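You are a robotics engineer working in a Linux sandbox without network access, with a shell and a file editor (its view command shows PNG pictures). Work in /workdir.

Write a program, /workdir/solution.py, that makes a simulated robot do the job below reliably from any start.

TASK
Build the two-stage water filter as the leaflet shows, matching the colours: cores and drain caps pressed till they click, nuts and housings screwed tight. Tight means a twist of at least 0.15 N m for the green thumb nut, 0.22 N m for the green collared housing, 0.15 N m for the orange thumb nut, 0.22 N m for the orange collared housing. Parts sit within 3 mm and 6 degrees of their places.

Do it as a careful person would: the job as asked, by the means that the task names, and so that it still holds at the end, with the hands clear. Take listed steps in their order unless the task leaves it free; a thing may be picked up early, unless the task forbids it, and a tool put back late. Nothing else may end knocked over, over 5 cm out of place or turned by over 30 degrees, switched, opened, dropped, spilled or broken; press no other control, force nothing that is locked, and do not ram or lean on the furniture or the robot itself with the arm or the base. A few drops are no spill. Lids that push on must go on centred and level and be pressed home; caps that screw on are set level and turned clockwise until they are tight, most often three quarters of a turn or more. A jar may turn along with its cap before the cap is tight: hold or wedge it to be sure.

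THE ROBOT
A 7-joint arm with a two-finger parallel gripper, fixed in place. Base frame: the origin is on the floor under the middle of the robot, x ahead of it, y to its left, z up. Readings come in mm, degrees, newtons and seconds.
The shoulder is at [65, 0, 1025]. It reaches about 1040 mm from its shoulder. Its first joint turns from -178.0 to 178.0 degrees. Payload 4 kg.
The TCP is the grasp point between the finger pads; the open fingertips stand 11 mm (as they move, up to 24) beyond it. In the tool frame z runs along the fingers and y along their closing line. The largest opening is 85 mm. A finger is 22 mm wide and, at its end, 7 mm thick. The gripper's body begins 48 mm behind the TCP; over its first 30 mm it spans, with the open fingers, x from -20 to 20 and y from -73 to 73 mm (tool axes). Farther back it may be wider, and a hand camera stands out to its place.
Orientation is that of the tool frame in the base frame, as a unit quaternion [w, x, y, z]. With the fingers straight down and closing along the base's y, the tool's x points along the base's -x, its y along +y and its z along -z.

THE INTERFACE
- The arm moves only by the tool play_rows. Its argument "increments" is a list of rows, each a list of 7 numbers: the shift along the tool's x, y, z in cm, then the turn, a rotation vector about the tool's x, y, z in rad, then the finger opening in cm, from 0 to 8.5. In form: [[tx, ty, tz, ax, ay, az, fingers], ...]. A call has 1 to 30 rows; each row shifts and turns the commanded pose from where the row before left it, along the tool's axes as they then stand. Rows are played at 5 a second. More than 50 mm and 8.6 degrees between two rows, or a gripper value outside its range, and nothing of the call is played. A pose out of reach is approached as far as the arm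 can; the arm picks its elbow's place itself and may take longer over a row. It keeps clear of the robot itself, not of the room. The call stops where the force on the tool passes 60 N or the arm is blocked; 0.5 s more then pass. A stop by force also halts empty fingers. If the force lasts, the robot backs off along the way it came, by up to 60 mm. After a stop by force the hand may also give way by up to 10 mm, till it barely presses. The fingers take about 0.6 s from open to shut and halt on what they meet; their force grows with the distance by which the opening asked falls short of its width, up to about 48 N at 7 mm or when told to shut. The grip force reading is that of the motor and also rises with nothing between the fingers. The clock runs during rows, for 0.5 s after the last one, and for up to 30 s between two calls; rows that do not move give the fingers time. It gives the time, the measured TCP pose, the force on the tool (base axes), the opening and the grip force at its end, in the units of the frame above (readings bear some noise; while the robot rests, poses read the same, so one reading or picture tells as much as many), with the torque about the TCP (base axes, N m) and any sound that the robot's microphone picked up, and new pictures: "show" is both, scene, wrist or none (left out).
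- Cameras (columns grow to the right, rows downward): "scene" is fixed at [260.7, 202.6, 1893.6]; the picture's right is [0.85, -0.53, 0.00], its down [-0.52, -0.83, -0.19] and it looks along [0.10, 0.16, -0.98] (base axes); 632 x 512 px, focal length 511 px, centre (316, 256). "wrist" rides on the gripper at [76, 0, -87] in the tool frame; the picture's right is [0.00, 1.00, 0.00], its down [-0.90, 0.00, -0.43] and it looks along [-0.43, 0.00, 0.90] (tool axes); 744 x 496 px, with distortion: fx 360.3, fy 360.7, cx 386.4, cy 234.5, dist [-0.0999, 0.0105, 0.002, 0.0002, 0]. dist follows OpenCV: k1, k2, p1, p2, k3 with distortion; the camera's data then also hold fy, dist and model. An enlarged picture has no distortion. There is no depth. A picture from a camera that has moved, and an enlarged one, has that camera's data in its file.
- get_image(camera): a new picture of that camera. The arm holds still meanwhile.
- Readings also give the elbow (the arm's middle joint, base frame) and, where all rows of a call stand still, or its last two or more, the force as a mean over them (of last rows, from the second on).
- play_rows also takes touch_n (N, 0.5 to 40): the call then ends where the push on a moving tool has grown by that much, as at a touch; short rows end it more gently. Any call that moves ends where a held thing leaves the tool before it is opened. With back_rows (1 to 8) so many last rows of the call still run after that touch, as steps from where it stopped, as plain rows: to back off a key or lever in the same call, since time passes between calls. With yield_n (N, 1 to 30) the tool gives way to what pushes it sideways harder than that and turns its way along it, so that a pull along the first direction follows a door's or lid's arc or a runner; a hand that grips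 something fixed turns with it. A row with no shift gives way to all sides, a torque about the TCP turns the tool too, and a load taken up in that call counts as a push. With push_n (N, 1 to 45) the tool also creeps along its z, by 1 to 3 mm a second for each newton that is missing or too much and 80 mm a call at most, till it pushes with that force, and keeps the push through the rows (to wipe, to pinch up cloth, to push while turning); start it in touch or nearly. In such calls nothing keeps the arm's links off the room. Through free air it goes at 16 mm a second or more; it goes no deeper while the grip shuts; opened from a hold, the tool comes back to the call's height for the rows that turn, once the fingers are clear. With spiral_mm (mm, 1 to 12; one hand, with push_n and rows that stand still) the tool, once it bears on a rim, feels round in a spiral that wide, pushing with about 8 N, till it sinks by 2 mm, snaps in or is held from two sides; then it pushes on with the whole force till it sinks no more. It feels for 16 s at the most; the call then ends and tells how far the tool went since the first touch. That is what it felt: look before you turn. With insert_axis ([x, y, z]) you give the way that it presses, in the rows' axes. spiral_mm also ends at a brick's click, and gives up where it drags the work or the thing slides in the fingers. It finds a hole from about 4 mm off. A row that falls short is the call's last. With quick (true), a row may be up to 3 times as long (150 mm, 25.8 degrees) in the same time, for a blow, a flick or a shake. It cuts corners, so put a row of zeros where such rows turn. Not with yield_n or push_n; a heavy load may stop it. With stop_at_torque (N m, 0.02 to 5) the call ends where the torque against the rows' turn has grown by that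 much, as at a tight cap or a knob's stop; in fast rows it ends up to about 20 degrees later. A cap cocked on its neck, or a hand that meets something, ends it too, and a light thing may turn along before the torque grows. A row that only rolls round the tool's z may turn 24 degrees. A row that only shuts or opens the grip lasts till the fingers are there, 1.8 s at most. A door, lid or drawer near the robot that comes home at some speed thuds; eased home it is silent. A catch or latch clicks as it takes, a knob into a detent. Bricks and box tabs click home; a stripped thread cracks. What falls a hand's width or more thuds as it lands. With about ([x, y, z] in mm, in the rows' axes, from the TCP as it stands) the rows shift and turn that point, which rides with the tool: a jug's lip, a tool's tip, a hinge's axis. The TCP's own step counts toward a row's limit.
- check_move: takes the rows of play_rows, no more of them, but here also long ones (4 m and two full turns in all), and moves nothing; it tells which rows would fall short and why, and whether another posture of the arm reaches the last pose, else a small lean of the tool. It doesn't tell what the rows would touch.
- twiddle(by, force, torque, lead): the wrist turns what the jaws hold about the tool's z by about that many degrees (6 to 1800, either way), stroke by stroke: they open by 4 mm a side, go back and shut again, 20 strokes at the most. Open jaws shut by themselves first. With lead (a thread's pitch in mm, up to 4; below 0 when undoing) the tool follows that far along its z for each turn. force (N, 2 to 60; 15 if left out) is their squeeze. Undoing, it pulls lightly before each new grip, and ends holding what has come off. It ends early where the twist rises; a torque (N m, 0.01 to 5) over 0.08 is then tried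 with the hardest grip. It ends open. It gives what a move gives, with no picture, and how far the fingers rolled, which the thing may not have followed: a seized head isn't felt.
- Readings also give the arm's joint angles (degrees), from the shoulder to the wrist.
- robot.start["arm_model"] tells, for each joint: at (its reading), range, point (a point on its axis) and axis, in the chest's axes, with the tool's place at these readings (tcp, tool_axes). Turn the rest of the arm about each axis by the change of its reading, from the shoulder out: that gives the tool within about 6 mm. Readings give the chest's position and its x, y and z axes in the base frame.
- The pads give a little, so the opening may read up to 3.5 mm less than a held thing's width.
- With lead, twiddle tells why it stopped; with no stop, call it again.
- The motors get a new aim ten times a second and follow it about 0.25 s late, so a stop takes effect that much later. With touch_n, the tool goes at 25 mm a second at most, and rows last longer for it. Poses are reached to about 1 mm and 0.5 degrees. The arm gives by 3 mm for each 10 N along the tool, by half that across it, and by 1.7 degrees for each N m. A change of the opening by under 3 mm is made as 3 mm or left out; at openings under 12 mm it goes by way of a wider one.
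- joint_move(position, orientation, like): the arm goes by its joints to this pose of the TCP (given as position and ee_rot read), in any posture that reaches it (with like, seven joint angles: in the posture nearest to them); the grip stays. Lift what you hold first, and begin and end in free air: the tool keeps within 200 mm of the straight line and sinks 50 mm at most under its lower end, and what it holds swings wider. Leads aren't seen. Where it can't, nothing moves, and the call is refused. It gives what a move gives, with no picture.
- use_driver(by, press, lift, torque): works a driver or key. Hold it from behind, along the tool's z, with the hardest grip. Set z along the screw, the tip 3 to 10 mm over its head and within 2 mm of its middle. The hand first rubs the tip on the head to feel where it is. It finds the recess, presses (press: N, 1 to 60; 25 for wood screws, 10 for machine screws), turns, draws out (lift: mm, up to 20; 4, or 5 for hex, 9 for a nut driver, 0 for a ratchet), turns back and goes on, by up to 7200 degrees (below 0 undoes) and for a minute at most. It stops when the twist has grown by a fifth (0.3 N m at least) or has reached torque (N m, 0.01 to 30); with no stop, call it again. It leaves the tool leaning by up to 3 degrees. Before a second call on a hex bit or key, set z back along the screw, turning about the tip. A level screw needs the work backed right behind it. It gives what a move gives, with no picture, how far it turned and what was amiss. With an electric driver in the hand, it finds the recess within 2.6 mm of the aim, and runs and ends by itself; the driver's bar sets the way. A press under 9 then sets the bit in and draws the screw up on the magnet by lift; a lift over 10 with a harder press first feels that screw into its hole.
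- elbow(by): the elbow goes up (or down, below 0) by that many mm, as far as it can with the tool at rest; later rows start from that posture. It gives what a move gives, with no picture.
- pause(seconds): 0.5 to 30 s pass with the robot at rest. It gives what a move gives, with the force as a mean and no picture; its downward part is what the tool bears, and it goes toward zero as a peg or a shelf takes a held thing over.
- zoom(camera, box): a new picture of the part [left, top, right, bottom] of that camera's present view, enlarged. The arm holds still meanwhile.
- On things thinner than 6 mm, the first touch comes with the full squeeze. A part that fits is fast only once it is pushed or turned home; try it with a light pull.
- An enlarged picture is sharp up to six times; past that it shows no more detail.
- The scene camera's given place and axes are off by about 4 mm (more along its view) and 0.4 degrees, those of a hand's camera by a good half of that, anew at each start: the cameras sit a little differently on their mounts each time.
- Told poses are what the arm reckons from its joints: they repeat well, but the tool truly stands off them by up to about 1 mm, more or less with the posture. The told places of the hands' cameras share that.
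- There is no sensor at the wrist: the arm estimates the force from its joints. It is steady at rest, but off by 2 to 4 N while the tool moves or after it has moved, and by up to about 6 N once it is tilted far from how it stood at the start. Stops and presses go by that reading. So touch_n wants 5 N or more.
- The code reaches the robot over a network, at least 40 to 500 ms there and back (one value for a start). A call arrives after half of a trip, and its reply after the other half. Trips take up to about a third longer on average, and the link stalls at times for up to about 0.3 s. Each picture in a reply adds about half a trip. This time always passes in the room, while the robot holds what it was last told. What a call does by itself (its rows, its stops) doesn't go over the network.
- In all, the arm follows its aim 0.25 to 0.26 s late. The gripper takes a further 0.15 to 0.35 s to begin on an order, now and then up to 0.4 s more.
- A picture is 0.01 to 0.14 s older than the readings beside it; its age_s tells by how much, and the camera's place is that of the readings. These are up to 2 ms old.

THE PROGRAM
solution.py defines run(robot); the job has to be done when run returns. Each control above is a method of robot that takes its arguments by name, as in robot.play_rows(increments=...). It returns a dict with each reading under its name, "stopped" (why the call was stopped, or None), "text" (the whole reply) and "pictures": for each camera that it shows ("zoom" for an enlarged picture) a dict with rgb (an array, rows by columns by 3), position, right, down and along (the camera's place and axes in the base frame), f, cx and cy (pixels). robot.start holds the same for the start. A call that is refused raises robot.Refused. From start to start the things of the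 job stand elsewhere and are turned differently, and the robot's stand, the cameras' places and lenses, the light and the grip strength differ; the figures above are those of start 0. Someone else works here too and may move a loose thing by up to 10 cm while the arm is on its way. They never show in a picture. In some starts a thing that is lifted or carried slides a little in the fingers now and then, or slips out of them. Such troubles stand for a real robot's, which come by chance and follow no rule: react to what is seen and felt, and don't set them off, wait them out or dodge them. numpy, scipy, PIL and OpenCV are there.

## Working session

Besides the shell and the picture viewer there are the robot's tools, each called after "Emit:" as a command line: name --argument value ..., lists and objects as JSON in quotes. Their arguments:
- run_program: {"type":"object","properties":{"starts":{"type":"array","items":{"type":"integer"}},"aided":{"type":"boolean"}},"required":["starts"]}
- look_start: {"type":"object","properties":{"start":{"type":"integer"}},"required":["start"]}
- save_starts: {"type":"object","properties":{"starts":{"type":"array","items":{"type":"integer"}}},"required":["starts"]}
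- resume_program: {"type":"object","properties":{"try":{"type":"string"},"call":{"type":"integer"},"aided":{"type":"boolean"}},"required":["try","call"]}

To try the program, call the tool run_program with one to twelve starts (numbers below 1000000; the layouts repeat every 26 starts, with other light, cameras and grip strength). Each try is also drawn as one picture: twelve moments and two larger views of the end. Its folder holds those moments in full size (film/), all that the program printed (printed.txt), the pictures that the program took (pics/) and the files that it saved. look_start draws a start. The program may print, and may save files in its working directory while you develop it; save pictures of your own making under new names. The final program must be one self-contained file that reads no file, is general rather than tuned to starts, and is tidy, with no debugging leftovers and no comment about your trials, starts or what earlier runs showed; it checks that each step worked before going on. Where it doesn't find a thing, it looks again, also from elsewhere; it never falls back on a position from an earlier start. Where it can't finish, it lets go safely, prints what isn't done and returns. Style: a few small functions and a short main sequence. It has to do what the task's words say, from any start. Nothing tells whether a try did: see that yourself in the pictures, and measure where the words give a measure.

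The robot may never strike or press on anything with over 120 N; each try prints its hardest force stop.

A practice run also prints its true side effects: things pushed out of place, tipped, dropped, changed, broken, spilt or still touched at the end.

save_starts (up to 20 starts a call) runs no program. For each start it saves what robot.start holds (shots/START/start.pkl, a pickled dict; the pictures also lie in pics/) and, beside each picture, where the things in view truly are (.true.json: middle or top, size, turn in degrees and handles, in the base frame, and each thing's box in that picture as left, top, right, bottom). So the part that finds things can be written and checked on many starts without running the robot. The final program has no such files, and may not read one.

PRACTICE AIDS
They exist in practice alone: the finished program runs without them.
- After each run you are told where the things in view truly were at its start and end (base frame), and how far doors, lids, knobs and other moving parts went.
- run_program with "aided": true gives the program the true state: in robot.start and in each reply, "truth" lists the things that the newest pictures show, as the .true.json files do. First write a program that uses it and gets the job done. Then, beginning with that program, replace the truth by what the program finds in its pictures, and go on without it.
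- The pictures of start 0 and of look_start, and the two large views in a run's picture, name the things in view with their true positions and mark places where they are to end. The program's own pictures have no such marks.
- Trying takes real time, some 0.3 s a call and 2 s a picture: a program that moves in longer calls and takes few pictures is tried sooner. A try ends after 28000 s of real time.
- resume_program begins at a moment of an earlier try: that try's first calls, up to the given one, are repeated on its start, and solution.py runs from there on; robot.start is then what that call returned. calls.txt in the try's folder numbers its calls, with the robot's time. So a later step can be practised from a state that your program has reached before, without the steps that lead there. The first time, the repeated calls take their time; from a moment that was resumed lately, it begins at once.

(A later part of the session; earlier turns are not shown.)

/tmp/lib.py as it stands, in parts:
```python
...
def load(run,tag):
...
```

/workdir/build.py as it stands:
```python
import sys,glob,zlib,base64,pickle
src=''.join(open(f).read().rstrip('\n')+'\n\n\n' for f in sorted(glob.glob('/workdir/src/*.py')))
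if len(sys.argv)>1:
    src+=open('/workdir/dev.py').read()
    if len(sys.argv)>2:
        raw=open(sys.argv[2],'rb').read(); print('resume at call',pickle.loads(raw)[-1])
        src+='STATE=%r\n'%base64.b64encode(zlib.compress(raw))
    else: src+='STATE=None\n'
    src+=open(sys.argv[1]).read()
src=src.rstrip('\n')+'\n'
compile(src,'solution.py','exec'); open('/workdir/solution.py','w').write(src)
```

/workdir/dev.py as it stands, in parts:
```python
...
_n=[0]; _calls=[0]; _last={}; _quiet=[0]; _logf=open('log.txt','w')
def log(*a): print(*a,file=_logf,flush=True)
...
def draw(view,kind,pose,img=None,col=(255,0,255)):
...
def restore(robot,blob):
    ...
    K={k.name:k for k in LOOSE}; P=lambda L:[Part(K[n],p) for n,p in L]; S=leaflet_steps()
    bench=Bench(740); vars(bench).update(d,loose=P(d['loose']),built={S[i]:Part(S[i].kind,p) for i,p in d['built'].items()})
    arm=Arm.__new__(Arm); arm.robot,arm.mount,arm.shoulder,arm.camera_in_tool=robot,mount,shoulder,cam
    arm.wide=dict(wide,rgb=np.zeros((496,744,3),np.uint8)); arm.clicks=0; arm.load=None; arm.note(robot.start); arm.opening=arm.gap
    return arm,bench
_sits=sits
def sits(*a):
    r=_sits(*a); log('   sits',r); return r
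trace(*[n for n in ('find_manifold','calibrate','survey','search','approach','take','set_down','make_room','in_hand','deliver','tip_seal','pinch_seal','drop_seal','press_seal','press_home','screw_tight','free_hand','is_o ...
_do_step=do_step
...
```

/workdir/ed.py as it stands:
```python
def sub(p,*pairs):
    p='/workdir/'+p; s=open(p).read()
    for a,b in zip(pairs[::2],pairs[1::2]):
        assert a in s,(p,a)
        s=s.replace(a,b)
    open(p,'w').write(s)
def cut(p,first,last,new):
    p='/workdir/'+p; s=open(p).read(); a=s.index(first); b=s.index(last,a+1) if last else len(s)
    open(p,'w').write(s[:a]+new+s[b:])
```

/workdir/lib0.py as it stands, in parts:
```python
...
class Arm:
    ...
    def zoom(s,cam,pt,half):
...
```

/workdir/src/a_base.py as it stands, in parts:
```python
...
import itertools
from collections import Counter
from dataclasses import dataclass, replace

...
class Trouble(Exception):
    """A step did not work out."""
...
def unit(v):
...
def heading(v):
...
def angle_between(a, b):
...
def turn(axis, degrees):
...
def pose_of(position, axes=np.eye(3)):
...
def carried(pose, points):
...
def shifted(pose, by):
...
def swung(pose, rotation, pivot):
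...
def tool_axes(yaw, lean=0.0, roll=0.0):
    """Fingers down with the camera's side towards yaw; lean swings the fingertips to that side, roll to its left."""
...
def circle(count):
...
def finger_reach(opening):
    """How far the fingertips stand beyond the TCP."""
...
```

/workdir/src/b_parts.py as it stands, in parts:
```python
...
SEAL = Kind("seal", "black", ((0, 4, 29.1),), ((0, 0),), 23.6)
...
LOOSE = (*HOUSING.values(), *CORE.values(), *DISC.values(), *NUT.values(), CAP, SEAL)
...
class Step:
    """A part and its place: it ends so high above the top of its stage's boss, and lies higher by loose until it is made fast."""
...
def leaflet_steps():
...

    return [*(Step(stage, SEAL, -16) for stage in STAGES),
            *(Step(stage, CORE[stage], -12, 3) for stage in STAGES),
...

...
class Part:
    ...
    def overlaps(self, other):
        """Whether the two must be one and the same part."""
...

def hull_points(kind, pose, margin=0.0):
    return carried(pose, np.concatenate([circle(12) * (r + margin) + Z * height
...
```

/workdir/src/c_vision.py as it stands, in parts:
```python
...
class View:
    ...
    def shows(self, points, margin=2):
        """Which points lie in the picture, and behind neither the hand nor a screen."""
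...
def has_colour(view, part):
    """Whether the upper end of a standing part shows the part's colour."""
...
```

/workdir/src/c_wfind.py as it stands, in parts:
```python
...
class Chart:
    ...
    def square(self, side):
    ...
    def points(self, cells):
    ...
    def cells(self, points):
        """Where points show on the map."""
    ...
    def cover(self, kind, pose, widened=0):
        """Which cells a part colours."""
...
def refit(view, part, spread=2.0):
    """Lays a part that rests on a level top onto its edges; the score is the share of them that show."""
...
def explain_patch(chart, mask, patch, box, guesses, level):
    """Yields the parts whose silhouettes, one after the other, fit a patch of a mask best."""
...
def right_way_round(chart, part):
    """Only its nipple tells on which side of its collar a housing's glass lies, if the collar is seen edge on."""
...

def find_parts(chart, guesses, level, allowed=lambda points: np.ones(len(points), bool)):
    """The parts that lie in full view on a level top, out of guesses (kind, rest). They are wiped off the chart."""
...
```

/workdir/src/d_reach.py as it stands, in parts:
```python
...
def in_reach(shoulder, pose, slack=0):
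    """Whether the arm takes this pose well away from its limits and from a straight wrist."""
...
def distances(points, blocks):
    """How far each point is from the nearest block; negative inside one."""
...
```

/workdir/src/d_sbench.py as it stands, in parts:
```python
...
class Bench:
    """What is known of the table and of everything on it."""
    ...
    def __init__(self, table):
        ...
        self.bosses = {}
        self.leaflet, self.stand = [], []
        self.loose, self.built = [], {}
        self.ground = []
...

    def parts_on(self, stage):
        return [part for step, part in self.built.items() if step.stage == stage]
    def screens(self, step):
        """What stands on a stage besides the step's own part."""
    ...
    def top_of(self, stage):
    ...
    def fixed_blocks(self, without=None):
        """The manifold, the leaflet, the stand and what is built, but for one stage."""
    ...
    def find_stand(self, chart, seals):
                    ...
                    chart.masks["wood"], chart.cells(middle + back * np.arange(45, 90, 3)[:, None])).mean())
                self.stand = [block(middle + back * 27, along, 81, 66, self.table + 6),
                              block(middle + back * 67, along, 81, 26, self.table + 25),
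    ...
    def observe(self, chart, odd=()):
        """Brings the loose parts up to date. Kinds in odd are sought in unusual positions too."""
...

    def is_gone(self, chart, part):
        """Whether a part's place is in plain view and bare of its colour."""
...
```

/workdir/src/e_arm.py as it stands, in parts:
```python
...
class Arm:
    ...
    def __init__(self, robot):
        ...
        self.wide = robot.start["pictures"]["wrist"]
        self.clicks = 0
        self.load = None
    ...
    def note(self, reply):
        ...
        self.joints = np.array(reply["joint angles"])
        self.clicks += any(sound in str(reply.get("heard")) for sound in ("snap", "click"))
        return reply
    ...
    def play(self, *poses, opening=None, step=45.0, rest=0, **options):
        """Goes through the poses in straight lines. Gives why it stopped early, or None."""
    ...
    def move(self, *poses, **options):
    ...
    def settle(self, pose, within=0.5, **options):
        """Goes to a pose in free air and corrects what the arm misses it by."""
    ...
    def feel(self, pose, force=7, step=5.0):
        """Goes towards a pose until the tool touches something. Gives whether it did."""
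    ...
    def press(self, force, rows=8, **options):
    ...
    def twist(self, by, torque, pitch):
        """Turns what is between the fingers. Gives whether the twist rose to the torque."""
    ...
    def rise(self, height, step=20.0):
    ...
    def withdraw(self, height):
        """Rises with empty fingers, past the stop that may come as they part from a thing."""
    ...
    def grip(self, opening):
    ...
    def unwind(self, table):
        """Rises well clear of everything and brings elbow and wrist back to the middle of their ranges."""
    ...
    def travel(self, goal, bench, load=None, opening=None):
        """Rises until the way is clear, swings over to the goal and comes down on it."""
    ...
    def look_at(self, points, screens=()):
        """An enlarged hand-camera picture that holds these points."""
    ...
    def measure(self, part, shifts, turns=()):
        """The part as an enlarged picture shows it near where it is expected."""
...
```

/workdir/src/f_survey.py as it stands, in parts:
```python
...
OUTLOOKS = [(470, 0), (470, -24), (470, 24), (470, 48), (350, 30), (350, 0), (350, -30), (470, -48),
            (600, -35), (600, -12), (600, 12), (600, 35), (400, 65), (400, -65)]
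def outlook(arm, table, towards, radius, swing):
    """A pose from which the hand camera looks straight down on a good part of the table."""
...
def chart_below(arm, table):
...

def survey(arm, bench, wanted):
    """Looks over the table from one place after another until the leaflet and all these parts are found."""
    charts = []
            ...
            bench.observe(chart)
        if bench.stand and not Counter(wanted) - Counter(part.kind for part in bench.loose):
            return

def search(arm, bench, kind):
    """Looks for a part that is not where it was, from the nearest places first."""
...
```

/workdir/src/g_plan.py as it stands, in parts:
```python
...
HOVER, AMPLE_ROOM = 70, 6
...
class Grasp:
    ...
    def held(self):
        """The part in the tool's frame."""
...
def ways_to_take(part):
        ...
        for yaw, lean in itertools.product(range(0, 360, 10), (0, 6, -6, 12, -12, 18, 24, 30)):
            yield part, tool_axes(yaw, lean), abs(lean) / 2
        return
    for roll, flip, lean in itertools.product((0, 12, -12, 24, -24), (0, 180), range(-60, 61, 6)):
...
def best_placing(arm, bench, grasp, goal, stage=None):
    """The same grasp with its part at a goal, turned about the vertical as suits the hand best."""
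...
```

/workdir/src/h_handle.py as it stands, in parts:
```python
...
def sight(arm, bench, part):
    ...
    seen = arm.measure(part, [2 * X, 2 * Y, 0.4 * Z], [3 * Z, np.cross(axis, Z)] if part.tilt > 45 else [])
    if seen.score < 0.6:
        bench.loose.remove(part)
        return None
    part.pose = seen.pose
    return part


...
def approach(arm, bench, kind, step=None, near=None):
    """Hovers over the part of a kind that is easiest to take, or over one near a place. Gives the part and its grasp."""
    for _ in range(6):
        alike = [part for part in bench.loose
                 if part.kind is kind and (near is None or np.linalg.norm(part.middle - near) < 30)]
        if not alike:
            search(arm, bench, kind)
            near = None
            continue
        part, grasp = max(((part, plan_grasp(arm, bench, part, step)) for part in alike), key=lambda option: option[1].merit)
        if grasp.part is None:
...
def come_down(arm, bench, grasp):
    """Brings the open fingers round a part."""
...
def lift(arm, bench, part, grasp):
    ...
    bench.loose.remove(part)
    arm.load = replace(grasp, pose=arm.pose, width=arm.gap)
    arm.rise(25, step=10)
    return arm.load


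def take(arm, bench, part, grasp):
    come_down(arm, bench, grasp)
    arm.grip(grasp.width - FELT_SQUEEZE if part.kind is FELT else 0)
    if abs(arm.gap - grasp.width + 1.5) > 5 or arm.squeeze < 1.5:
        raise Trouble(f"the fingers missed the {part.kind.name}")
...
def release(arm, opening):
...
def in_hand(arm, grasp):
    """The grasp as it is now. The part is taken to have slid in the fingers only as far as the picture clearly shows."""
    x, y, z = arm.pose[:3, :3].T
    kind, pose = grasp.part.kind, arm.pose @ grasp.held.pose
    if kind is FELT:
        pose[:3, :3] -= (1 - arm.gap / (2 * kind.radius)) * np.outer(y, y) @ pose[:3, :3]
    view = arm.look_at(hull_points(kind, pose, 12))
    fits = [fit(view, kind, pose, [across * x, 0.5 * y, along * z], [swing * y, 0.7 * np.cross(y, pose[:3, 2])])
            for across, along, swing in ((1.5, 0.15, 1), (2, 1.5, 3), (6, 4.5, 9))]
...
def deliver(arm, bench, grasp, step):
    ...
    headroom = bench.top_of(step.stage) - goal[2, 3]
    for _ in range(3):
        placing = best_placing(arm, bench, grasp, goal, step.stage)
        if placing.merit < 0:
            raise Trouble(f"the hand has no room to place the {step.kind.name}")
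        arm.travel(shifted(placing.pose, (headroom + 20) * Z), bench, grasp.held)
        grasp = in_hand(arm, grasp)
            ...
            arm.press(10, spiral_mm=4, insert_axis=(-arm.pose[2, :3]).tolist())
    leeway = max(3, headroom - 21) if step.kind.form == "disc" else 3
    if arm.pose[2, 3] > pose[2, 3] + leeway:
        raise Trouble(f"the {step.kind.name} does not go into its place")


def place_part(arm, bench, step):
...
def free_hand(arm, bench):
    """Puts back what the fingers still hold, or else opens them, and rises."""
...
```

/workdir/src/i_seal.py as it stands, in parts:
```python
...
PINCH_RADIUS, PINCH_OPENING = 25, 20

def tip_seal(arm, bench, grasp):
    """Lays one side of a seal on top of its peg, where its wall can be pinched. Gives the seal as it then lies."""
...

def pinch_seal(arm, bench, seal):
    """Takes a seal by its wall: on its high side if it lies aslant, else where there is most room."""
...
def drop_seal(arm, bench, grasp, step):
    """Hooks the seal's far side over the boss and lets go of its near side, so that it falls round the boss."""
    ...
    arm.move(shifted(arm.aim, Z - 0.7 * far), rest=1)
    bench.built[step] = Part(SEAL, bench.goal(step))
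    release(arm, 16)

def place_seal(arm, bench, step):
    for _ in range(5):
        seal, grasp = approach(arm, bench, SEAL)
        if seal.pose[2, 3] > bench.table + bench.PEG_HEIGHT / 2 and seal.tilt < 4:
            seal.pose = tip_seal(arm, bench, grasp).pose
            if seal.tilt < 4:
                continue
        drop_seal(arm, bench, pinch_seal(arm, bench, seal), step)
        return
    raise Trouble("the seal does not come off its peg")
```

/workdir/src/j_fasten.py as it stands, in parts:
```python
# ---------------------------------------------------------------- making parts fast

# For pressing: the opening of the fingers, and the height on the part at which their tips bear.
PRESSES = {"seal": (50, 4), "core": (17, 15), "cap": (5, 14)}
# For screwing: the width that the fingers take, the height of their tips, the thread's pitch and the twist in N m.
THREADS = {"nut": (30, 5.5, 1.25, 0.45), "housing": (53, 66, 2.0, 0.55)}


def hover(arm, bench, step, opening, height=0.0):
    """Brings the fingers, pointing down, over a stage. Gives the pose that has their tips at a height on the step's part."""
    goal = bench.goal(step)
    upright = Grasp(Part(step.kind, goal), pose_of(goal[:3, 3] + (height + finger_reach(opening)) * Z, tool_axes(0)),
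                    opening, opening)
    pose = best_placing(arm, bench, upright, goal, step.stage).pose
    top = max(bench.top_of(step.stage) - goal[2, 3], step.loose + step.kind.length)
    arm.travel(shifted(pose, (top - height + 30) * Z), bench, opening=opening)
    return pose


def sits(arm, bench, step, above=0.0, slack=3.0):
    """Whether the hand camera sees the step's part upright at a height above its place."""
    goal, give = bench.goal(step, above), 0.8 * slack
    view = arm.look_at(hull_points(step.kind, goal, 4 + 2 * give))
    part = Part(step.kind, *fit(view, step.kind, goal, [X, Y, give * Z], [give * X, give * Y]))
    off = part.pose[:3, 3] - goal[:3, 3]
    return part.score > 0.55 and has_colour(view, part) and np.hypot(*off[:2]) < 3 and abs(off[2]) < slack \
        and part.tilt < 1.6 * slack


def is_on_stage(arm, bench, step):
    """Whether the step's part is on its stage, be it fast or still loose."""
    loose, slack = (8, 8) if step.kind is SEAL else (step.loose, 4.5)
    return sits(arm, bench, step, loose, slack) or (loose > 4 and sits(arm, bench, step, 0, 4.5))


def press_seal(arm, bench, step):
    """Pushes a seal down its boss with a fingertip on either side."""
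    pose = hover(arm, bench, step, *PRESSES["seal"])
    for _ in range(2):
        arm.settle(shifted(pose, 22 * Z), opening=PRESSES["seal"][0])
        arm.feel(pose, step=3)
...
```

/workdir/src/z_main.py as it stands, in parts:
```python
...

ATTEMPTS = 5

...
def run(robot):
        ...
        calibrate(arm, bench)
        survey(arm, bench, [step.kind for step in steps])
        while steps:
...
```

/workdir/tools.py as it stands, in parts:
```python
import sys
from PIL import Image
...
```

```bash
cd /workdir; cp -r src /tmp/src_031; python3 - <<'E'
from ed import *
# ---- parts
sub('src/b_parts.py','Step(stage, SEAL, -16) for','Step(stage, SEAL, -16, 9) for',
'''def hull_points(''','''def aslant(kind, middle, *tilts):
    """Poses of a part about a middle, leaning every way by each of these angles."""
    leans = [turn(axis, tilt) for tilt in tilts for axis in circle(8 if tilt else 1)]
    return [pose_of(middle - axes[:, 2] * kind.length / 2, axes) for axes in leans]


def hull_points(''')
open('/workdir/src/c_vision.py','a').write('''

def locate(view, kind, guesses, across=2.5):
    """The part that fits the picture best, free to shift and lean from any of these poses."""
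    fits = [fit(view, kind, guess, [across * X, across * Y, 2.5 * Z], 4.5 * guess[:3, :2].T) for guess in guesses]
    return Part(kind, *max(fits, key=lambda one: one[1]))
''')
cut('src/c_wfind.py','def find_parts(',None,'''def guess_parts(chart, guesses, level, allowed):
    """Yields what looks like a part, out of guesses (kind, rest), in the allowed places of a level top."""
    for colour in dict.fromkeys(kind.colour for kind, _ in guesses):
        mask, alike = chart.masks[colour], [guess for guess in guesses if guess[0].colour == colour]
        _, labels, boxes, _ = cv2.connectedComponentsWithStats(cv2.dilate((mask > 0.5).astype(np.uint8), chart.square(5)))
        for label, (*box, area) in enumerate(boxes):
            if not label or area * chart.cell ** 2 < 250 or max(box[2:]) * chart.cell > 400:
                continue
            patch = mask * (labels == label)
            if allowed(chart.points(np.argwhere(patch > 0.5)[::12, ::-1])).sum() * 12 * chart.cell ** 2 < 150:
                continue
            for guess in explain_patch(chart, mask, patch, np.array(box), alike, level):
                if allowed(guess.middle[None])[0] and chart.view.shows(hull_points(guess.kind, guess.pose)).mean() > 0.9:
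                    yield guess


def find_parts(chart, guesses, level, allowed=lambda points: np.ones(len(points), bool)):
    """The guessed parts whose edges the picture bears out. They are wiped off the chart."""
    found = []
    for guess in guess_parts(chart, guesses, level, allowed):
        part = refit(chart.view, guess)
        if part.score > 0.75 and part.score + guess.score > 1.54 and right_way_round(chart, part) \\
                and not any(map(part.overlaps, found)):
            found.append(part)
            chart.masks[part.kind.colour] *= 1 - chart.cover(part.kind, part.pose, 7)
    return found
''')
# ---- bench
sub('src/d_sbench.py','''    def parts_on(self, stage):''','''    def needs(self, kind):
        return sum(step.kind is kind and step not in self.built for step in leaflet_steps())

    def known(self, kind):
        return [part for part in self.loose if part.kind is kind]

    def parts_on(self, stage):''',
'''        self.leaflet, self.stand = [], []
''','''        self.leaflet, self.stand, self.pegs = [], [], []
''',
'''                self.stand = [block''','''                self.pegs = self.pegs or [first.copy(), second.copy()]
                self.stand = [block''',
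'''    def is_gone(self''','''    def suspects(self, chart, kind):
        """What is left on an observed chart that may be a part lying aslant or on top of something."""
        def off_leaflet(points):
            return distances(points, self.leaflet) > 0

        known = [part.middle for part in self.loose + list(self.built.values()) if part.kind.colour == kind.colour]
        known += [top for stage, top in self.bosses.items() if stage == kind.colour]
        return [guess for guess in guess_parts(chart, [(kind, rest) for rest in kind.rests], self.table, off_leaflet)
                if all(np.linalg.norm(chart.cells(guess.middle) - chart.cells(point)) * chart.cell > 22 for point in known)]

    def is_gone(self''')
# ---- arm
sub('src/e_arm.py','self.clicks = 0','self.clicked = False','self.clicks += any(','self.clicked |= any(')
# ---- survey
sub('src/f_survey.py','def survey(arm, bench, wanted):','def survey(arm, bench):',
'until the leaflet and all these parts are found','until the leaflet, the stand and all parts are found',
'if bench.stand and not Counter(wanted) - Counter(part.kind for part in bench.loose):',
'if bench.stand and all(len(bench.known(kind)) >= bench.needs(kind) for kind in LOOSE):')
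sub('src/a_base.py','from collections import Counter\n','')
cut('src/f_survey.py','def search(',None,'''def locate_stray(arm, bench, guess, eye):
    """Fits a part in any position and at any height, where it was guessed as seen from the eye."""
    kind, ray = guess.kind, (eye - guess.middle) / (eye - guess.middle)[2]
    middles = [guess.middle + ray * height for height in range(0, bench.BOSS_HEIGHT, 8)]
    view = arm.look_at(np.concatenate([hull_points(kind, shifted(guess.pose, middle - guess.middle), 10)
                                       for middle in middles]))
    tilts = (guess.tilt - 15, guess.tilt + 15) if kind.length > 2 * kind.radius else (0, 25, 55, 85)
    part = locate(view, kind, [pose for middle in middles for pose in
                               (shifted(guess.pose, middle - guess.middle), *aslant(kind, middle, *tilts))])
    return part if part.score > 0.85 and (part.tilt > 45 or has_colour(view, part)) else None


def search(arm, bench, kind):
    """Looks for the missing parts of a kind: over the table from the nearest places first, then closely at doubtful spots."""
    here, suspects = arm.pose[:3, 3], []
    poses = [outlook(arm, bench.table, bench.middle, *place) for place in OUTLOOKS]
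    for pose in sorted(poses, key=lambda pose: np.linalg.norm(pose[:3, 3] + 60 * unit(pose[:3, 3] * [1, 1, 0]) - here)):
        arm.travel(pose, bench, opening=85)
        chart = chart_below(arm, bench.table)
        bench.observe(chart, [kind])
        if len(bench.known(kind)) >= bench.needs(kind):
            return
        suspects += [(guess, chart.view.eye) for guess in bench.suspects(chart, kind)]
    for guess, eye in sorted(suspects, key=lambda suspect: -suspect[0].score)[:8]:
        over = pose_of(guess.middle + 140 * Z, tool_axes(heading(guess.middle - arm.shoulder)))
        if in_reach(arm.shoulder, over):
            arm.travel(over, bench)
            part = locate_stray(arm, bench, guess, eye)
            if part and not any(map(part.overlaps, bench.loose + list(bench.built.values()))):
                bench.loose.append(part)
                return
    raise Trouble(f"a {kind.name} is nowhere to be seen")
''')
# ---- plan
sub('src/g_plan.py','''            yield part, tool_axes(yaw, lean), abs(lean) / 2
''','''            axes = tool_axes(yaw, lean)
            yield part, axes, abs(lean) / 2 + 2 * abs(90 - angle_between(axes[:, 1], part.pose[:3, 2]))
''')
# ---- handle
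sub('src/h_handle.py','''    if seen.score < 0.6:
        bench.loose.remove(part)''','''    if seen.score < 0.7 or distances(seen.middle[None] - 3 * Z, bench.fixed_blocks())[0] < 0:
        seen = locate_stray(arm, bench, part, carried(arm.pose, arm.camera_in_tool[:3, 3])) or seen
    if seen.score < 0.6:
        bench.loose.remove(part)''',
'''        alike = [part for part in bench.loose
                 if part.kind is kind and (near is None or np.linalg.norm(part.middle - near) < 30)]
        if not alike:
            search(arm, bench, kind)
            near = None
            continue
''','''        if len(bench.known(kind)) < bench.needs(kind):
            search(arm, bench, kind)
        wanted = bench.bosses.values() if near is None else [near]
        alike = [part for part in bench.known(kind)
                 if any(np.linalg.norm((part.middle - place)[:2]) < 50 for place in wanted)] or bench.known(kind)
''',
'''"""Hovers over the part of a kind that is easiest to take, or over one near a place. Gives the part and its grasp."""''',
'''"""Hovers over a part of a kind: one near a place or on a stage, else the easiest to take. Gives it and its grasp."""''',
'''    bench.loose.remove(part)
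    arm.load = replace(grasp, pose=arm.pose, width=arm.gap)
    arm.rise(25, step=10)
    return arm.load
''','''    load = replace(grasp, pose=arm.pose, width=arm.gap)
    if arm.feel(shifted(arm.aim, 25 * Z), force=20):
        raise Trouble(f"the {part.kind.name} does not come free")
    bench.loose.remove(part)
    arm.load = load
    if not arm.holds:
        raise Trouble(f"the {part.kind.name} slipped from the fingers")
    return load
''',
'''    for _ in range(3):
        if arm.holds and arm.pose[2, 3] > pose[2, 3] + 3:
            arm.press(10, spiral_mm=4, insert_axis=(-arm.pose[2, :3]).tolist())
    leeway = max(3, headroom - 21) if step.kind.form == "disc" else 3
''','''    leeway = max(3, headroom - 21) if step.kind.form == "disc" else 3
    for _ in range(3):
        if arm.holds and arm.pose[2, 3] > pose[2, 3] + leeway:
            arm.press(10, spiral_mm=4, insert_axis=(-arm.pose[2, :3]).tolist())
''')
# ---- seals
cut('src/i_seal.py','def tip_seal','def pinch_seal','''def tip_seal(arm, bench, grasp, peg):
    """Lays one side of a seal on top of its peg, where its wall can be pinched. Gives the seal as it then lies."""
    come_down(arm, bench, grasp)
    arm.grip(grasp.width - 6)
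    low, middle = grasp.pose[:3, 1], grasp.part.middle
    off_peg = (middle - peg) @ low
    way = [shifted(swung(arm.aim, turn(np.cross(Z, low), angle), grasp.part.pose[:3, 3] + PINCH_RADIUS * low), shift * low)
           for angle, shift in ((3.5, 0), (7, 1.5 - off_peg / 2), (7, 4.5 - off_peg))]
    if arm.play(*way):
        arm.play(way[-1])
    release(arm, grasp.opening)
    guesses = [swung(shifted(grasp.part.pose, (2 + tilt / 4) * low), turn(np.cross(Z, low), tilt), middle + 4 * low)
               for tilt in range(0, 33, 8)]
    view = arm.look_at(hull_points(SEAL, guesses[2], 9))
    return locate(view, SEAL, guesses + aslant(SEAL, middle + 7 * low, 22))


''')
sub('src/i_seal.py','''    x, y, z = arm.pose[:3, :3].T
    seal = arm.measure(Part(SEAL, arm.pose @ grasp.held.pose), [2 * x, 0.7 * y, 1.5 * z], [5 * x, 3 * y])
    if seal.score < 0.6:
        raise Trouble("the seal cannot be made out in the fingers")
    far = unit((seal.middle - arm.pose[:3, 3]) * [1, 1, 0])
''','''    level = arm.pose @ grasp.held.pose
    far = unit((level - arm.pose)[:3, 3] * [1, 1, 0])
    guesses = [swung(level, turn(np.cross(Z, far), tilt), level[:3, 3] - PINCH_RADIUS * far + 3 * Z) for tilt in range(0, 29, 7)]
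    seal = locate(arm.look_at(hull_points(SEAL, guesses[2], 10)), SEAL, guesses, 1.5)
    if seal.score < 0.7:
        raise Trouble("the seal cannot be made out in the fingers")
''','bench.built[step] = Part(SEAL, bench.goal(step))','bench.built[step] = Part(SEAL, bench.goal(step, step.loose))')
cut('src/i_seal.py','def place_seal',None,'''def place_seal(arm, bench, step):
    for _ in range(5):
        seal, grasp = approach(arm, bench, SEAL)
        peg = next((peg for peg in bench.pegs if np.linalg.norm(seal.middle - peg) < 8), None)
        if peg is not None and seal.tilt < 4:
            seal.pose = tip_seal(arm, bench, grasp, peg).pose
            if seal.tilt < 4:
                continue
        drop_seal(arm, bench, pinch_seal(arm, bench, seal), step)
        return
    raise Trouble("the seal does not come off its peg")
''')
open('/workdir/src/j_fasten.py','w').write('''# ---------------------------------------------------------------- making parts fast

# For pressing: the opening of the fingers, the height on the part at which their tips bear, and the forces in N.
PRESSES = {"seal": (49, 4, (20, 28, 36, 45)), "disc": (19, 8, (8,)),
           "core": (17, 15, (20, 35, 45)), "cap": (5, 14, (20, 35, 45))}
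# For screwing: the width that the fingers take, the height of their tips, the thread's pitch and the twist in N m.
THREADS = {"nut": (30, 5.5, 1.25, 0.45), "housing": (53, 66, 2.0, 0.55)}


def hover(arm, bench, step, opening=85, height=0.0):
    """Brings the open hand over a stage. Gives the pose in which fingers so far apart reach to a height on the step's part."""
    goal = bench.goal(step)
    upright = Grasp(Part(step.kind, goal), pose_of(goal[:3, 3] + (height + finger_reach(opening)) * Z, tool_axes(0)),
                    opening, opening)
    pose = best_placing(arm, bench, upright, goal, step.stage).pose
    top = max(bench.top_of(step.stage) - goal[2, 3], step.loose + step.kind.length)
    arm.travel(shifted(pose, (top - height + 35) * Z), bench, opening=85)
    return pose


def find_on_stage(arm, bench, step, above=0.0):
    """The step's part as the hand camera sees it on its stage, or None. It is expected so far above its place."""
    kind, goal = step.kind, bench.goal(step)
    heights = np.arange(0, np.clip(bench.top_of(step.stage) - goal[2, 3] - 12, step.loose + 7, 50), 6)
    poses = [shifted(goal, height * Z) for height in heights]
    view = arm.look_at(np.concatenate([hull_points(kind, pose, 7) for pose in poses]), bench.screens(step))
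    part = locate(view, kind, [bench.goal(step, above)], 1)
    if part.score < 0.99:
        other = locate(view, kind, poses, 1)
        other = locate(view, kind, [other.pose, *aslant(kind, other.middle, 14)], 1)
        part = other if 1 - other.score < (1 - part.score) / 2 else part
    clear = part.score > (0.7 if kind.form == "disc" else 0.84) and has_colour(view, part)
    return part if clear and part.pose[2, 3] > goal[2, 3] - 4.5 else None


def sits(bench, step, part, above=3.0, tilt=5.0):
    """Whether a part that was seen is on its stage's axis, no higher above its place and no more aslant than this."""
    if part is None:
        return False
    off = part.middle - carried(bench.goal(step), step.kind.length / 2 * Z)
    return np.hypot(*off[:2]) < 3 and off[2] < above and part.tilt < tilt


def sits_loosely(bench, step, part):
    return sits(bench, step, part, step.loose + 4.5, 20 if step.kind is SEAL else 8)


def check_seat(arm, bench, step):
    if not sits_loosely(bench, step, find_on_stage(arm, bench, step, step.loose)):
        raise Trouble(f"the {step.kind.name} is not in its seat")


def push_down(arm, bench, step):
    """Pushes a seal or a disc that does not lie flat in its place, with a fingertip on its high and on its low side."""
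    opening, height, forces = PRESSES[step.kind.form]
    for _ in range(3):
        if sits(bench, step, find_on_stage(arm, bench, step), 2.5 if step.kind is SEAL else 3.5):
            return
        pose = hover(arm, bench, step, opening, height)
        part = find_on_stage(arm, bench, step, step.loose)
        if not sits(bench, step, part, 50, 25):
            raise Trouble(f"the {step.kind.name} is not in its seat")
        if part.tilt > 5:
            swing = (heading(part.pose[:3, 2]) - heading(pose[:3, 3] - arm.shoulder)) % 180 - 90
            pose = pose_of(pose[:3, 3], tool_axes(heading(pose[:3, 3] - arm.shoulder) + swing))
        above = shifted(pose, (bench.top_of(step.stage) - bench.goal(step)[2, 3] + 6) * Z)
        arm.travel(shifted(above, 10 * Z), bench, opening=opening)
        arm.settle(above)
        arm.feel(pose, step=3)
        for force in forces:
            arm.press(force, opening=opening - 3 * (force > 25))
            if arm.pose[2, 3] < pose[2, 3] + 0.3:
                break
        release(arm, 75)
    if not sits(bench, step, find_on_stage(arm, bench, step)):
        raise Trouble(f"the {step.kind.name} does not go down")


def press_home(arm, bench, step):
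    """Presses a core or a cap from above, harder and harder, until it clicks."""
    opening, height, forces = PRESSES[step.kind.form]
    pose = hover(arm, bench, step, opening, height)
    check_seat(arm, bench, step)
    arm.grip(opening)
    arm.settle(shifted(pose, (bench.top_of(step.stage) - bench.goal(step)[2, 3] - 8) * Z))
    arm.feel(shifted(pose, -2 * Z))
    for force in forces:
        if not arm.clicked:
            arm.press(force)
    if not arm.clicked:
        arm.play(shifted(arm.aim, -3 * Z), step=1.0, rest=3)
    arm.withdraw(HOVER + 20)
    arm.grip(85)
    if not (arm.clicked and sits(bench, step, find_on_stage(arm, bench, step))):
        raise Trouble(f"the {step.kind.name} does not click home")


def screw_tight(arm, bench, step):
    """Turns a nut or a housing clockwise until the twist has twice risen to its torque."""
    width, height, pitch, torque = THREADS[step.kind.form]
    pose = hover(arm, bench, step, width + 12, height)
    check_seat(arm, bench, step)
    arm.settle(shifted(pose, 20 * Z), opening=width + 12)
    arm.feel(pose)
    stops = 0
    for _ in range(7):
        stops = stops + 1 if arm.twist(720, torque, pitch) else 0
        if stops == 2:
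            break
        arm.move(pose_of(pose[:3, 3], arm.pose[:3, :3]), rest=1)
    arm.unwind(bench.table)
    hover(arm, bench, step)
    if not (stops == 2 and sits(bench, step, find_on_stage(arm, bench, step))):
        raise Trouble(f"the {step.kind.name} does not screw down tight")
''')
cut('src/z_main.py','ATTEMPTS','def run','''ATTEMPTS = 8
FASTEN = {"seal": push_down, "disc": push_down, "core": press_home, "cap": press_home,
          "nut": screw_tight, "housing": screw_tight}


def take_stock(arm, bench, step):
    """Looks whether the step's part is in its seat, fast or not. One that lies askew on the stage counts as loose."""
    hover(arm, bench, step)
    part = find_on_stage(arm, bench, step, step.loose)
    bench.built.pop(step, None)
    if part:
        bench.loose = [other for other in bench.loose if not other.overlaps(part)]
    if sits_loosely(bench, step, part):
        bench.built[step] = Part(step.kind, bench.goal(step, step.loose))
    elif part:
        bench.loose.append(part)


def do_step(arm, bench, step):
    """Places a part and makes it fast. After any trouble it frees the hand and goes on from what it then sees."""
    for attempt in range(ATTEMPTS):
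        try:
            if attempt:
                take_stock(arm, bench, step)
            if step not in bench.built:
                arm.clicked = False
                (place_seal if step.kind is SEAL else place_part)(arm, bench, step)
            FASTEN[step.kind.form](arm, bench, step)
            bench.built[step] = Part(step.kind, bench.goal(step))
            return
        except Trouble as trouble:
            print(f"Trouble with {step}: {trouble}.")
            free_hand(arm, bench)
    raise Trouble(f"{step} could not be fitted")


''')
sub('src/z_main.py','survey(arm, bench, [step.kind for step in steps])','survey(arm, bench)')
sub('dev.py','arm.clicks=0','arm.clicked=False',
'''_sits=sits
def sits(*a):
    r=_sits(*a); log('   sits',r); return r
''','''_locate=locate
def locate(view,kind,guesses,*a):
    global fit
    keep,fit=fit,_fit
    try: p=_locate(view,kind,guesses,*a)
    finally: fit=keep
    _n[0]+=1; img=draw(view,kind,p.pose); cv2.putText(img,f'{_n[0]} {kind.name} {p.score:.2f}',(5,22),0,.7,(0,255,255),2); cv2.imwrite(f'fit_{_n[0]:03d}.jpg',img)
    log('      loc',_n[0],kind.name,p.pose[:3,3],'tilt %.1f'%p.tilt,'of',len(guesses),'share %.2f'%p.score)
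    return p
_fos=find_on_stage
def find_on_stage(arm,bench,step,*a):
    p=_fos(arm,bench,step,*a); log('   stage',*([p.pose[:3,3]-bench.goal(step)[:3,3],'tilt %.1f'%p.tilt,'%.2f'%p.score] if p else [None])); return p
''',"'press_seal'","'push_down','take_stock','locate_stray'",
"bench=Bench(740); vars(bench).update(d,","bench=Bench(740); bench.pegs=[np.array([*b[:2],758.]) for b in d['stand'][2:]]; vars(bench).update(d,")
E
echo "COUNT=1" > exp.py; python3 build.py exp.py runs/031_start2/state_01.pkl
cat > /tmp/t2.py <<'E'
exec(open('/tmp/lib.py').read())
b,view=load('runs/031_start7','01')
Fs=sorted(glob.glob('runs/031_start7/pics/*zoom.png'),key=lambda f:int(f.split('/')[-1].split('_')[0]))
v=view(Fs[25-9],68.8); pose=pose_of([541.3,191.8,758.3]); low=tool_axes(60)[:,1]; middle=pose[:3,3]+2*Z
guesses = [swung(shifted(pose, (2 + tilt / 4) * low), turn(np.cross(Z, low), tilt), middle + 4 * low) for tilt in range(0, 33, 8)]
p=locate(v,SEAL,guesses+aslant(SEAL,middle+7*low,22)); print(p.pose[:3,3],p.tilt,p.score,heading(p.pose[:3,2]),heading(low))
E
python3 /tmp/t2.py
```

```text
resume at call 75
[551.8 189.8 755.8] 22.917372229612685 1.0 -12.740142131596704 -30.00000000000001
```

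```bash
cd /workdir; python3 - <<'E'
from ed import *
sub('src/h_handle.py','''    if seen.score < 0.7 or distances(seen.middle[None] - 3 * Z, bench.fixed_blocks())[0] < 0:
''','''    foot = np.array([[*seen.middle[:2], hull_points(seen.kind, seen.pose)[:, 2].min() + 3.5]])
    if seen.score < 0.7 or distances(foot, bench.fixed_blocks())[0] < 0:
''')
E
echo "COUNT=5" > exp.py; python3 build.py exp.py runs/031_start2/state_00.pkl
```

```text
resume at call 28
```

Emit:
resume_program --try "031_start2" --call 29

```text
start 2: the program ran to its end; ended at 873 s after 306 calls; force stops 0; side effects: none; picture: runs/034_start2/film.png
truly, at the start (base frame, mm): housing seal middle [589.0, 184.0, 760.0], turned -47.0 degrees; white felt pad middle [331.0, 375.0, 745.0], turned 19.0 degrees; black carbon disc middle [124.0, 575.0, 745.0], turned 8.0 degrees; white felt pad middle [514.0, 476.0, 745.0], turned 43.0 degrees; black carbon disc middle [245.0, 515.0, 745.0], turned -147.0 degrees; white felt pad middle [225.0, 594.0, 745.0], turned -173.0 degrees; housing seal middle [651.0, 116.0, 760.0], turned -47.0 degrees; yellow strainer disc middle [228.0, 421.0, 744.0], turned -138.0 degrees; blue softener ring middle [87.0, 638.0, 746.0], turned 106.0 degrees; blue softener ring middle [350.0, 554.0, 746.0], turned -21.0 degrees; blue softener ring middle [183.0, 494.0, 746.0], turned 144.0 degrees; yellow strainer disc middle [440.0, 541.0, 744.0], turned 4.0 degrees; green core tube middle [444.0, 181.0, 752.0], turned -129.0 degrees; green thumb nut middle [544.0, 104.0, 745.0], turned -151.0 degrees; green collared housing middle [760.0, 253.0, 768.0], turned 29.0 degrees; red drain cap middle [671.0, 40.0, 747.0], turned -125.0 degrees
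truly, at the end (base frame, mm): housing seal middle [447.0, 381.0, 786.0], turned -48.0 degrees; white felt pad middle [331.0, 375.0, 745.0], turned 19.0 degrees; black carbon disc middle [124.0, 575.0, 745.0], turned 8.0 degrees; white felt pad middle [514.0, 476.0, 745.0], turned 43.0 degrees; black carbon disc middle [245.0, 515.0, 745.0], turned -147.0 degrees; white felt pad middle [225.0, 594.0, 745.0], turned -173.0 degrees; housing seal middle [523.0, 305.0, 787.0], turned -46.0 degrees; yellow strainer disc middle [228.0, 421.0, 744.0], turned -138.0 degrees; blue softener ring middle [87.0, 638.0, 746.0], turned 106.0 degrees; blue softener ring middle [350.0, 554.0, 746.0], turned -21.0 degrees; blue softener ring middle [183.0, 494.0, 746.0], turned 144.0 degrees; yellow strainer disc middle [440.0, 541.0, 744.0], turned 4.0 degrees; green core tube middle [447.0, 380.0, 827.0], turned -102.0 degrees; green thumb nut middle [544.0, 104.0, 745.0], turned -151.0 degrees; green collared housing middle [760.0, 253.0, 768.0], turned 29.0 degrees; red drain cap middle [671.0, 40.0, 747.0], turned -125.0 degrees
Trouble with the orange core of the orange stage: the orange core does not click home.
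Trouble with the orange core of the orange stage: a orange core is nowhere to be seen.
Trouble with the orange core of the orange stage: there is no free place for the orange core.
Trouble with the orange core of the orange stage: there is no free place for the orange core.
Trouble with the orange core of the orange stage: the fingers have no room.
Trouble with the orange core of the orange stage: the fingers have no room.
Trouble with the orange core of the orange stage: the fingers have no room.
Trouble with the orange core of the orange stage: the fingers have no room.
Stopped the orange core of the orange stage could not be fitted
```

```bash
cd /workdir; W=150 ./L 034 '## step 0' '## step 2' | grep -E 'loc|stage|##|touch_n|push_n|!' | head -50; W=150 ./L 034 '## step 3' 'zzz' | sed -n '/press_home/,$p' | grep -vE "p[0-9]+ t .*10[0-9][0-9]\.[0-9]\]" | head -60
```

```text
## step 0 the black seal of the green stage
 33 p10 {'touch_n': 8} t 83.3 [588.0, 184.9, 775.1] gap 69.2 0.0 
 loc 2 black seal [590.3 181.4 758.1] tilt 5.9 of 13 share 1.00
 41 p12 {'touch_n': 6} t 97.1 [573.9, 200.4, 785.1] gap 20.4 0.0 row 10: TOUCH 
 43 p6 {'touch_n': 20} t 100.4 [573.7, 200.0, 810.3] gap 7.6 47.8 
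 loc 3 black seal [447.1 382.6 822.1] tilt 4.9 of 5 share 1.00
 50 p6 {'touch_n': 6} t 110.8 [431.1, 398.7, 824.6] gap 7.6 47.3 row 6: TOUCH 
 loc 4 black seal [446.5 380.8 786. ] tilt 9.7 of 1 share 0.88
 loc 5 black seal [445.9 381.9 794.6] tilt 6.3 of 3 share 1.00
 loc 6 black seal [445.9 381.9 794.8] tilt 6.4 of 9 share 1.00
 stage [-0.8 0.4 11. ] tilt 6.4 1.00
 loc 7 black seal [445.8 382.2 794.9] tilt 6.3 of 1 share 1.00
 stage [-1. 0.6 11.2] tilt 6.3 1.00
 61 p8 {'touch_n': 7} t 127.1 [446.7, 381.5, 818.5] gap 49.2 0.0 row 7: TOUCH 
 62 p9 {'push_n': 20} t 130.1 [446.9, 382.0, 809.5] gap 46.0 30.2 
 63 p9 {'push_n': 28} t 131.7 [447.0, 382.2, 809.6] gap 46.0 6.4 row 5: the held thing left the tool 
 64 p9 {'push_n': 36} t 134.1 [447.3, 382.1, 809.3] gap 46.8 10.0 
 65 p9 {'push_n': 45} t 136.5 [448.0, 381.8, 808.9] gap 48.0 12.8 
 loc 8 black seal [446.6 381.5 784. ] tilt 0.4 of 1 share 1.00
 stage [-0.2 -0. 0.3] tilt 0.4 1.00
## step 1 the black seal of the orange stage
 74 p10 {'touch_n': 8} t 152.1 [650.6, 117.4, 776.0] gap 69.2 0.0 
 loc 10 black seal [654.1 115.4 758.3] tilt 6.5 of 13 share 1.00
 82 p12 {'touch_n': 6} t 166.2 [633.1, 126.7, 784.8] gap 20.0 0.6 row 11: TOUCH 
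 84 p6 {'touch_n': 20} t 169.4 [631.8, 126.8, 810.1] gap 7.6 48.0 
 loc 11 black seal [520.1 307.2 823.7] tilt 4.3 of 5 share 1.00
 91 p6 {'touch_n': 6} t 179.2 [500.8, 315.3, 824.4] gap 7.6 47.8 
 loc 12 black seal [521.4 306.2 787.2] tilt 11.5 of 1 share 0.88
 loc 13 black seal [520.9 306.5 794.4] tilt 8.8 of 3 share 1.00
 loc 14 black seal [520.9 306.5 794.7] tilt 9.3 of 9 share 1.00
 stage [-0.8 -0.2 10.9] tilt 9.3 1.00
 loc 15 black seal [521. 306.9 795.1] tilt 8.9 of 1 share 1.00
 stage [-0.7 0.2 11.3] tilt 8.9 1.00
 101 p8 {'touch_n': 7} t 193.8 [522.1, 307.3, 824.0] gap 49.2 0.1 row 5: TOUCH 
 102 p9 {'push_n': 20} t 196.3 [523.2, 307.8, 815.4] gap 49.6 5.0 
 103 p9 {'push_n': 28} t 197.6 [523.0, 308.2, 811.9] gap 44.4 38.3 row 2: the held thing left the tool 
 104 p9 {'push_n': 36} t 200.1 [523.1, 308.3, 811.4] gap 44.4 38.9 
 105 p9 {'push_n': 45} t 202.5 [523.1, 308.3, 811.2] gap 44.4 38.7 
 loc 16 black seal [522.1 306.1 785.1] tilt 0.4 of 1 share 1.00
 stage [ 0.4 -0.7 1.3] tilt 0.4 1.00
## step 2 the green core of the green stage
```

```bash
cd /workdir; grep -n '## step' runs/034*/log.txt; W=150 ./L 034 '## step 3' 'zzz' | head -90
```

```text
2:## step 0 the black seal of the green stage
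54:## step 1 the black seal of the orange stage
106:## step 2 the green core of the green stage
150:## step 3 the orange core of the orange stage
## step 3 the orange core of the orange stage
 > approach orange core
 137 p11 t 270.9 [678.0, 352.0, 909.6] gap 85.2 0.0 
 fit 27 orange core [644.1 339.9 761. ] tilt 103.3 moved [0.1 0. 0.2] 0.3deg share 0.97
 < approach merit 1.2 ylr [21.5 -0. -0. ] held [-37. 0. 9.2] cpu 3.1
 > take
 140 p6 t 275.6 [678.2, 352.8, 814.8] gap 22.4 0.1 
 141 p10 {'touch_n': 8} t 278.2 [678.8, 352.8, 770.1] gap 22.4 0.1 
 142 p2 t 279.9 [678.8, 352.9, 770.4] gap 11.6 48.3 
 143 p6 {'touch_n': 20} t 281.7 [678.8, 352.6, 795.9] gap 11.6 47.7 
 < take merit 1.2 ylr [21.6 -0.1 -0.1] held [-37. -0.6 9.5] cpu 0.0
 > set_down
 144 p22 t 287.0 [462.7, 189.8, 790.4] gap 11.6 48.0 
 145 p8 {'touch_n': 6} t 289.5 [462.8, 189.7, 770.3] gap 11.6 48.1 row 8: TOUCH 
 146 p2 t 290.9 [462.9, 189.7, 770.3] gap 23.2 0.1 
 147 p4 t 292.4 [462.6, 189.0, 840.4] gap 23.2 0.1 
 > approach orange core
 148 p6 t 295.2 [462.3, 190.3, 868.1] gap 85.2 0.0 
 fit 28 orange core [479.4 156.7 760.9] tilt 103.2 moved [ 0.1 -0.1 0.1] 0.2deg share 0.98
 < approach merit 4.6 ylr [115. -36. -0.] held [-35. -0. 33.6] cpu 1.9
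 > take
 151 p15 t 301.5 [459.4, 200.3, 812.9] gap 22.8 0.1 
 152 p2 t 302.5 [459.5, 200.4, 813.0] gap 22.8 0.3 
 153 p10 {'touch_n': 8} t 305.2 [460.0, 200.6, 768.3] gap 22.8 0.1 
 154 p2 t 306.6 [460.1, 200.7, 768.6] gap 11.6 47.8 
 155 p6 {'touch_n': 20} t 308.4 [459.7, 200.5, 792.8] gap 11.6 47.7 
 < take merit 4.6 ylr [115. -35.7 -0.4] held [-34.5 -1.2 34.3] cpu 0.0
 > deliver
 156 p29 t 315.0 [525.5, 288.8, 866.1] gap 11.6 47.8 
 > in_hand
 fit 29 orange core [522.1 307.3 820.8] tilt 0.8 moved [ 0.9 0.4 -0.3] 0.7deg share 0.99
 fit 30 orange core [522.1 307.6 819.9] tilt 0.5 moved [ 0.9 0.6 -1.3] 0.4deg share 0.99
 fit 31 orange core [522.1 307.5 819.7] tilt 0.5 moved [ 0.9 0.6 -1.4] 0.5deg share 0.98
 < in_hand merit 4.6 ylr [99.5 67.6 0.1] held [-34.7 -0.2 34.7] cpu 0.2
 158 p2 t 316.4 [525.2, 289.3, 851.1] gap 11.6 47.6 
 159 p2 t 317.4 [524.6, 288.7, 851.2] gap 11.6 47.7 
 160 p2 t 318.4 [524.7, 288.8, 850.2] gap 11.6 47.9 
 161 p4 {'touch_n': 7} t 319.9 [524.6, 288.5, 835.7] gap 11.6 47.7 
 162 p2 t 321.1 [524.2, 288.6, 833.7] gap 23.2 0.1 
 163 p4 t 322.5 [524.1, 288.4, 903.7] gap 23.2 0.0 
 164 p25 t 329.0 [522.0, 306.2, 927.8] gap 84.8 0.1 
 loc 32 orange core [521.3 306.9 789.7] tilt 0.3 of 1 share 0.92
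 loc 33 orange core [521.2 306.8 789.3] tilt 0.3 of 9 share 0.92
 loc 34 orange core [521.2 306.9 789.3] tilt 0.3 of 9 share 0.92
 stage [-0.4 0.2 1.9] tilt 0.3 0.92
 166 p2 t 332.7 [522.0, 306.2, 927.8] gap 17.2 0.0 
 167 p3 t 333.9 [520.9, 306.5, 899.7] gap 17.2 0.1 
 168 p2 t 334.9 [522.0, 307.1, 899.5] gap 17.2 0.0 
 169 p15 {'touch_n': 7} t 338.8 [522.1, 306.4, 828.3] gap 17.2 0.0 row 15: TOUCH 
 170 p9 {'push_n': 20} t 341.3 [522.4, 306.5, 827.8] gap 17.2 0.3 
 171 p9 {'push_n': 35} t 343.7 [522.5, 306.2, 827.5] gap 17.6 2.5 
 172 p9 {'push_n': 45} t 346.8 [523.2, 306.8, 826.7] gap 11.6 22.0 snap
 173 p5 t 348.4 [523.4, 307.0, 890.8] gap 17.2 0.1 pop
 174 p2 t 350.2 [522.8, 307.3, 890.6] gap 84.8 0.0 
 loc 35 orange core [531. 313.7 784.2] tilt 13.1 of 1 share 0.57
 loc 36 orange core [531. 313.7 784.2] tilt 13.1 of 9 share 0.57
 loc 37 orange core [533. 308.5 783.3] tilt 14.2 of 9 share 0.64
 stage None
 > free_hand
 176 p2 t 353.0 [522.8, 307.3, 890.6] gap 84.8 0.1 
 177 p2 t 354.0 [522.8, 307.3, 890.6] gap 84.8 0.1 
 178 p4 t 355.5 [522.0, 307.4, 960.2] gap 84.8 0.1 
 179 p4 t 356.9 [521.2, 307.5, 1029.6] gap 84.8 0.0 
 180 join 0 t 358.7 [521.3, 307.6, 1029.5] gap 84.8 0.1 
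 > take_stock
 181 p14 t 362.2 [521.5, 306.1, 914.5] gap 84.8 0.0 
 loc 38 orange core [532.3 306.7 789. ] tilt 12.3 of 1 share 0.41
 loc 39 orange core [530.9 298.6 786.3] tilt 14.5 of 9 share 0.44
 loc 40 orange core [530.3 311.4 782.8] tilt 13.7 of 9 share 0.55
 stage None
 > approach orange core
 > search orange core
 183 p17 t 368.3 [424.8, 296.4, 1090.4] gap 84.8 0.2 
 185 p10 t 373.8 [593.8, 273.3, 1089.7] gap 84.8 0.1 
 187 p12 t 378.7 [331.8, 220.8, 1089.7] gap 84.8 0.1 
 189 p13 t 384.9 [513.8, 122.5, 1090.2] gap 84.8 0.1 
 191 p16 t 391.4 [436.8, 466.7, 1089.3] gap 84.8 0.1 
 193 p19 t 397.6 [404.7, 55.6, 1090.2] gap 84.8 0.0 
 195 p21 t 405.1 [273.1, 419.4, 1089.0] gap 84.8 0.1 
 197 p9 t 409.5 [185.1, 327.8, 1089.3] gap 84.8 0.0 
 199 p25 t 417.5 [657.6, 41.7, 1091.2] gap 84.8 0.0 
 201 p10 t 421.6 [522.5, -73.4, 1091.4] gap 84.8 0.1 
 203 p29 t 429.8 [226.8, 577.8, 1090.8] gap 84.8 0.0 
 205 p10 t 433.9 [85.7, 470.4, 1091.3] gap 84.8 0.0 
 207 p30 t 442.4 [460.0, -83.8, 1090.0] gap 84.8 0.1 
 208 p7 t 444.5 [419.6, -174.9, 1090.7] gap 84.8 0.0 
 210 p30 t 452.9 [181.1, 382.4, 1092.1] gap 84.8 0.0 
 211 p12 t 456.0 [-36.3, 389.0, 1092.0] gap 84.8 0.0 
 213 p27 t 463.4 [490.1, 272.0, 891.0] gap 84.8 0.1 
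 > locate_stray
```

```bash
cd /workdir; W=150 ./L 034 '## step 3' 'zzz' | sed -n '90,400p' | grep -E "loc |fit|!|<|set_down|take$" | head -40; python3 tools.py /tmp/m.png 3 0.6 runs/034_start2/fit_0{40,41,42,43,44,45}.jpg
```

```text
 loc 41 orange core [487.1 293.1 807. ] tilt 140.5 of 136 share 0.81
 loc 42 orange core [487.1 294.7 808.3] tilt 138.6 of 136 share 0.84
 ! search a orange core is nowhere to be seen
 ! approach a orange core is nowhere to be seen
 loc 43 orange core [530.7 298.1 787.3] tilt 14.0 of 1 share 0.47
 loc 44 orange core [531.5 299.3 785.9] tilt 14.0 of 2 share 0.47
 loc 45 orange core [530.1 310.9 783.3] tilt 12.7 of 9 share 0.60
 loc 46 orange core [487. 294.1 808.1] tilt 140.6 of 136 share 0.87
 fit 47 orange core [486.3 293.9 808.7] tilt 142.1 moved [-0.7 -0.2 0.6] 1.6deg share 0.80
 < approach merit 0.0 ylr [49.7 6. -0. ] held [ 38.1 0. -19.3] cpu 41.4
 > take
 < take merit 0.0 ylr [49.7 6. -0.1] held [ 38.1 0. -19.4] cpu 0.0
 > set_down
 loc 48 orange core [528.7 304.5 791.9] tilt 9.6 of 1 share 0.49
 loc 49 orange core [534.2 310.4 786.4] tilt 16.0 of 2 share 0.63
 loc 50 orange core [533.8 311.8 786.6] tilt 15.8 of 9 share 0.64
 fit 51 orange core [484.8 293.7 809. ] tilt 143.1 moved [-1.5 -0.2 0.3] 2.6deg share 0.83
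 < approach merit -0.4 ylr [233.6 -6. -0. ] held [-37.4 -0. -19.9] cpu 7.1
 > take
 < take merit -0.4 ylr [234. -6. -0.2] held [-38. -0.5 -20.2] cpu 0.1
 > set_down
 loc 52 orange core [534.8 310. 788.4] tilt 17.1 of 1 share 0.61
 loc 53 orange core [534.7 309.8 787.1] tilt 17.4 of 2 share 0.64
 loc 54 orange core [534.7 311.1 787. ] tilt 17.9 of 9 share 0.65
 fit 55 orange core [482.2 293.5 809.4] tilt 145.0 moved [-2.5 -0.2 0.5] 1.9deg share 0.92
 < approach merit -1.5 ylr [233.7 -6. -0. ] held [-36.1 0. -21.1] cpu 8.3
 > take
 ! take the fingers have no room
 loc 56 orange core [534.6 309.8 788.2] tilt 16.5 of 1 share 0.59
 loc 57 orange core [534.7 309.7 786.8] tilt 17.2 of 2 share 0.61
 loc 58 orange core [534.4 311.2 787.1] tilt 17.0 of 9 share 0.62
 fit 59 orange core [483.2 294.3 808.8] tilt 144.7 moved [ 1. 0.8 -0.7] 0.8deg share 0.85
 < approach merit -1.3 ylr [52.4 6. -0. ] held [ 36.3 -0. -21. ] cpu 7.2
 > take
 ! take the fingers have no room
 loc 60 orange core [534.9 310.2 789. ] tilt 16.7 of 1 share 0.63
 loc 61 orange core [534.7 310.1 786.7] tilt 17.4 of 2 share 0.62
 loc 62 orange core [534.5 311.8 787.4] tilt 17.5 of 9 share 0.63
 fit 63 orange core [483.2 294.2 808.4] tilt 144.9 moved [-0. -0.1 -0.3] 0.2deg share 0.84
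 < approach merit -1.4 ylr [52.7 6. -0. ] held [ 36.2 -0. -21. ] cpu 6.8
```

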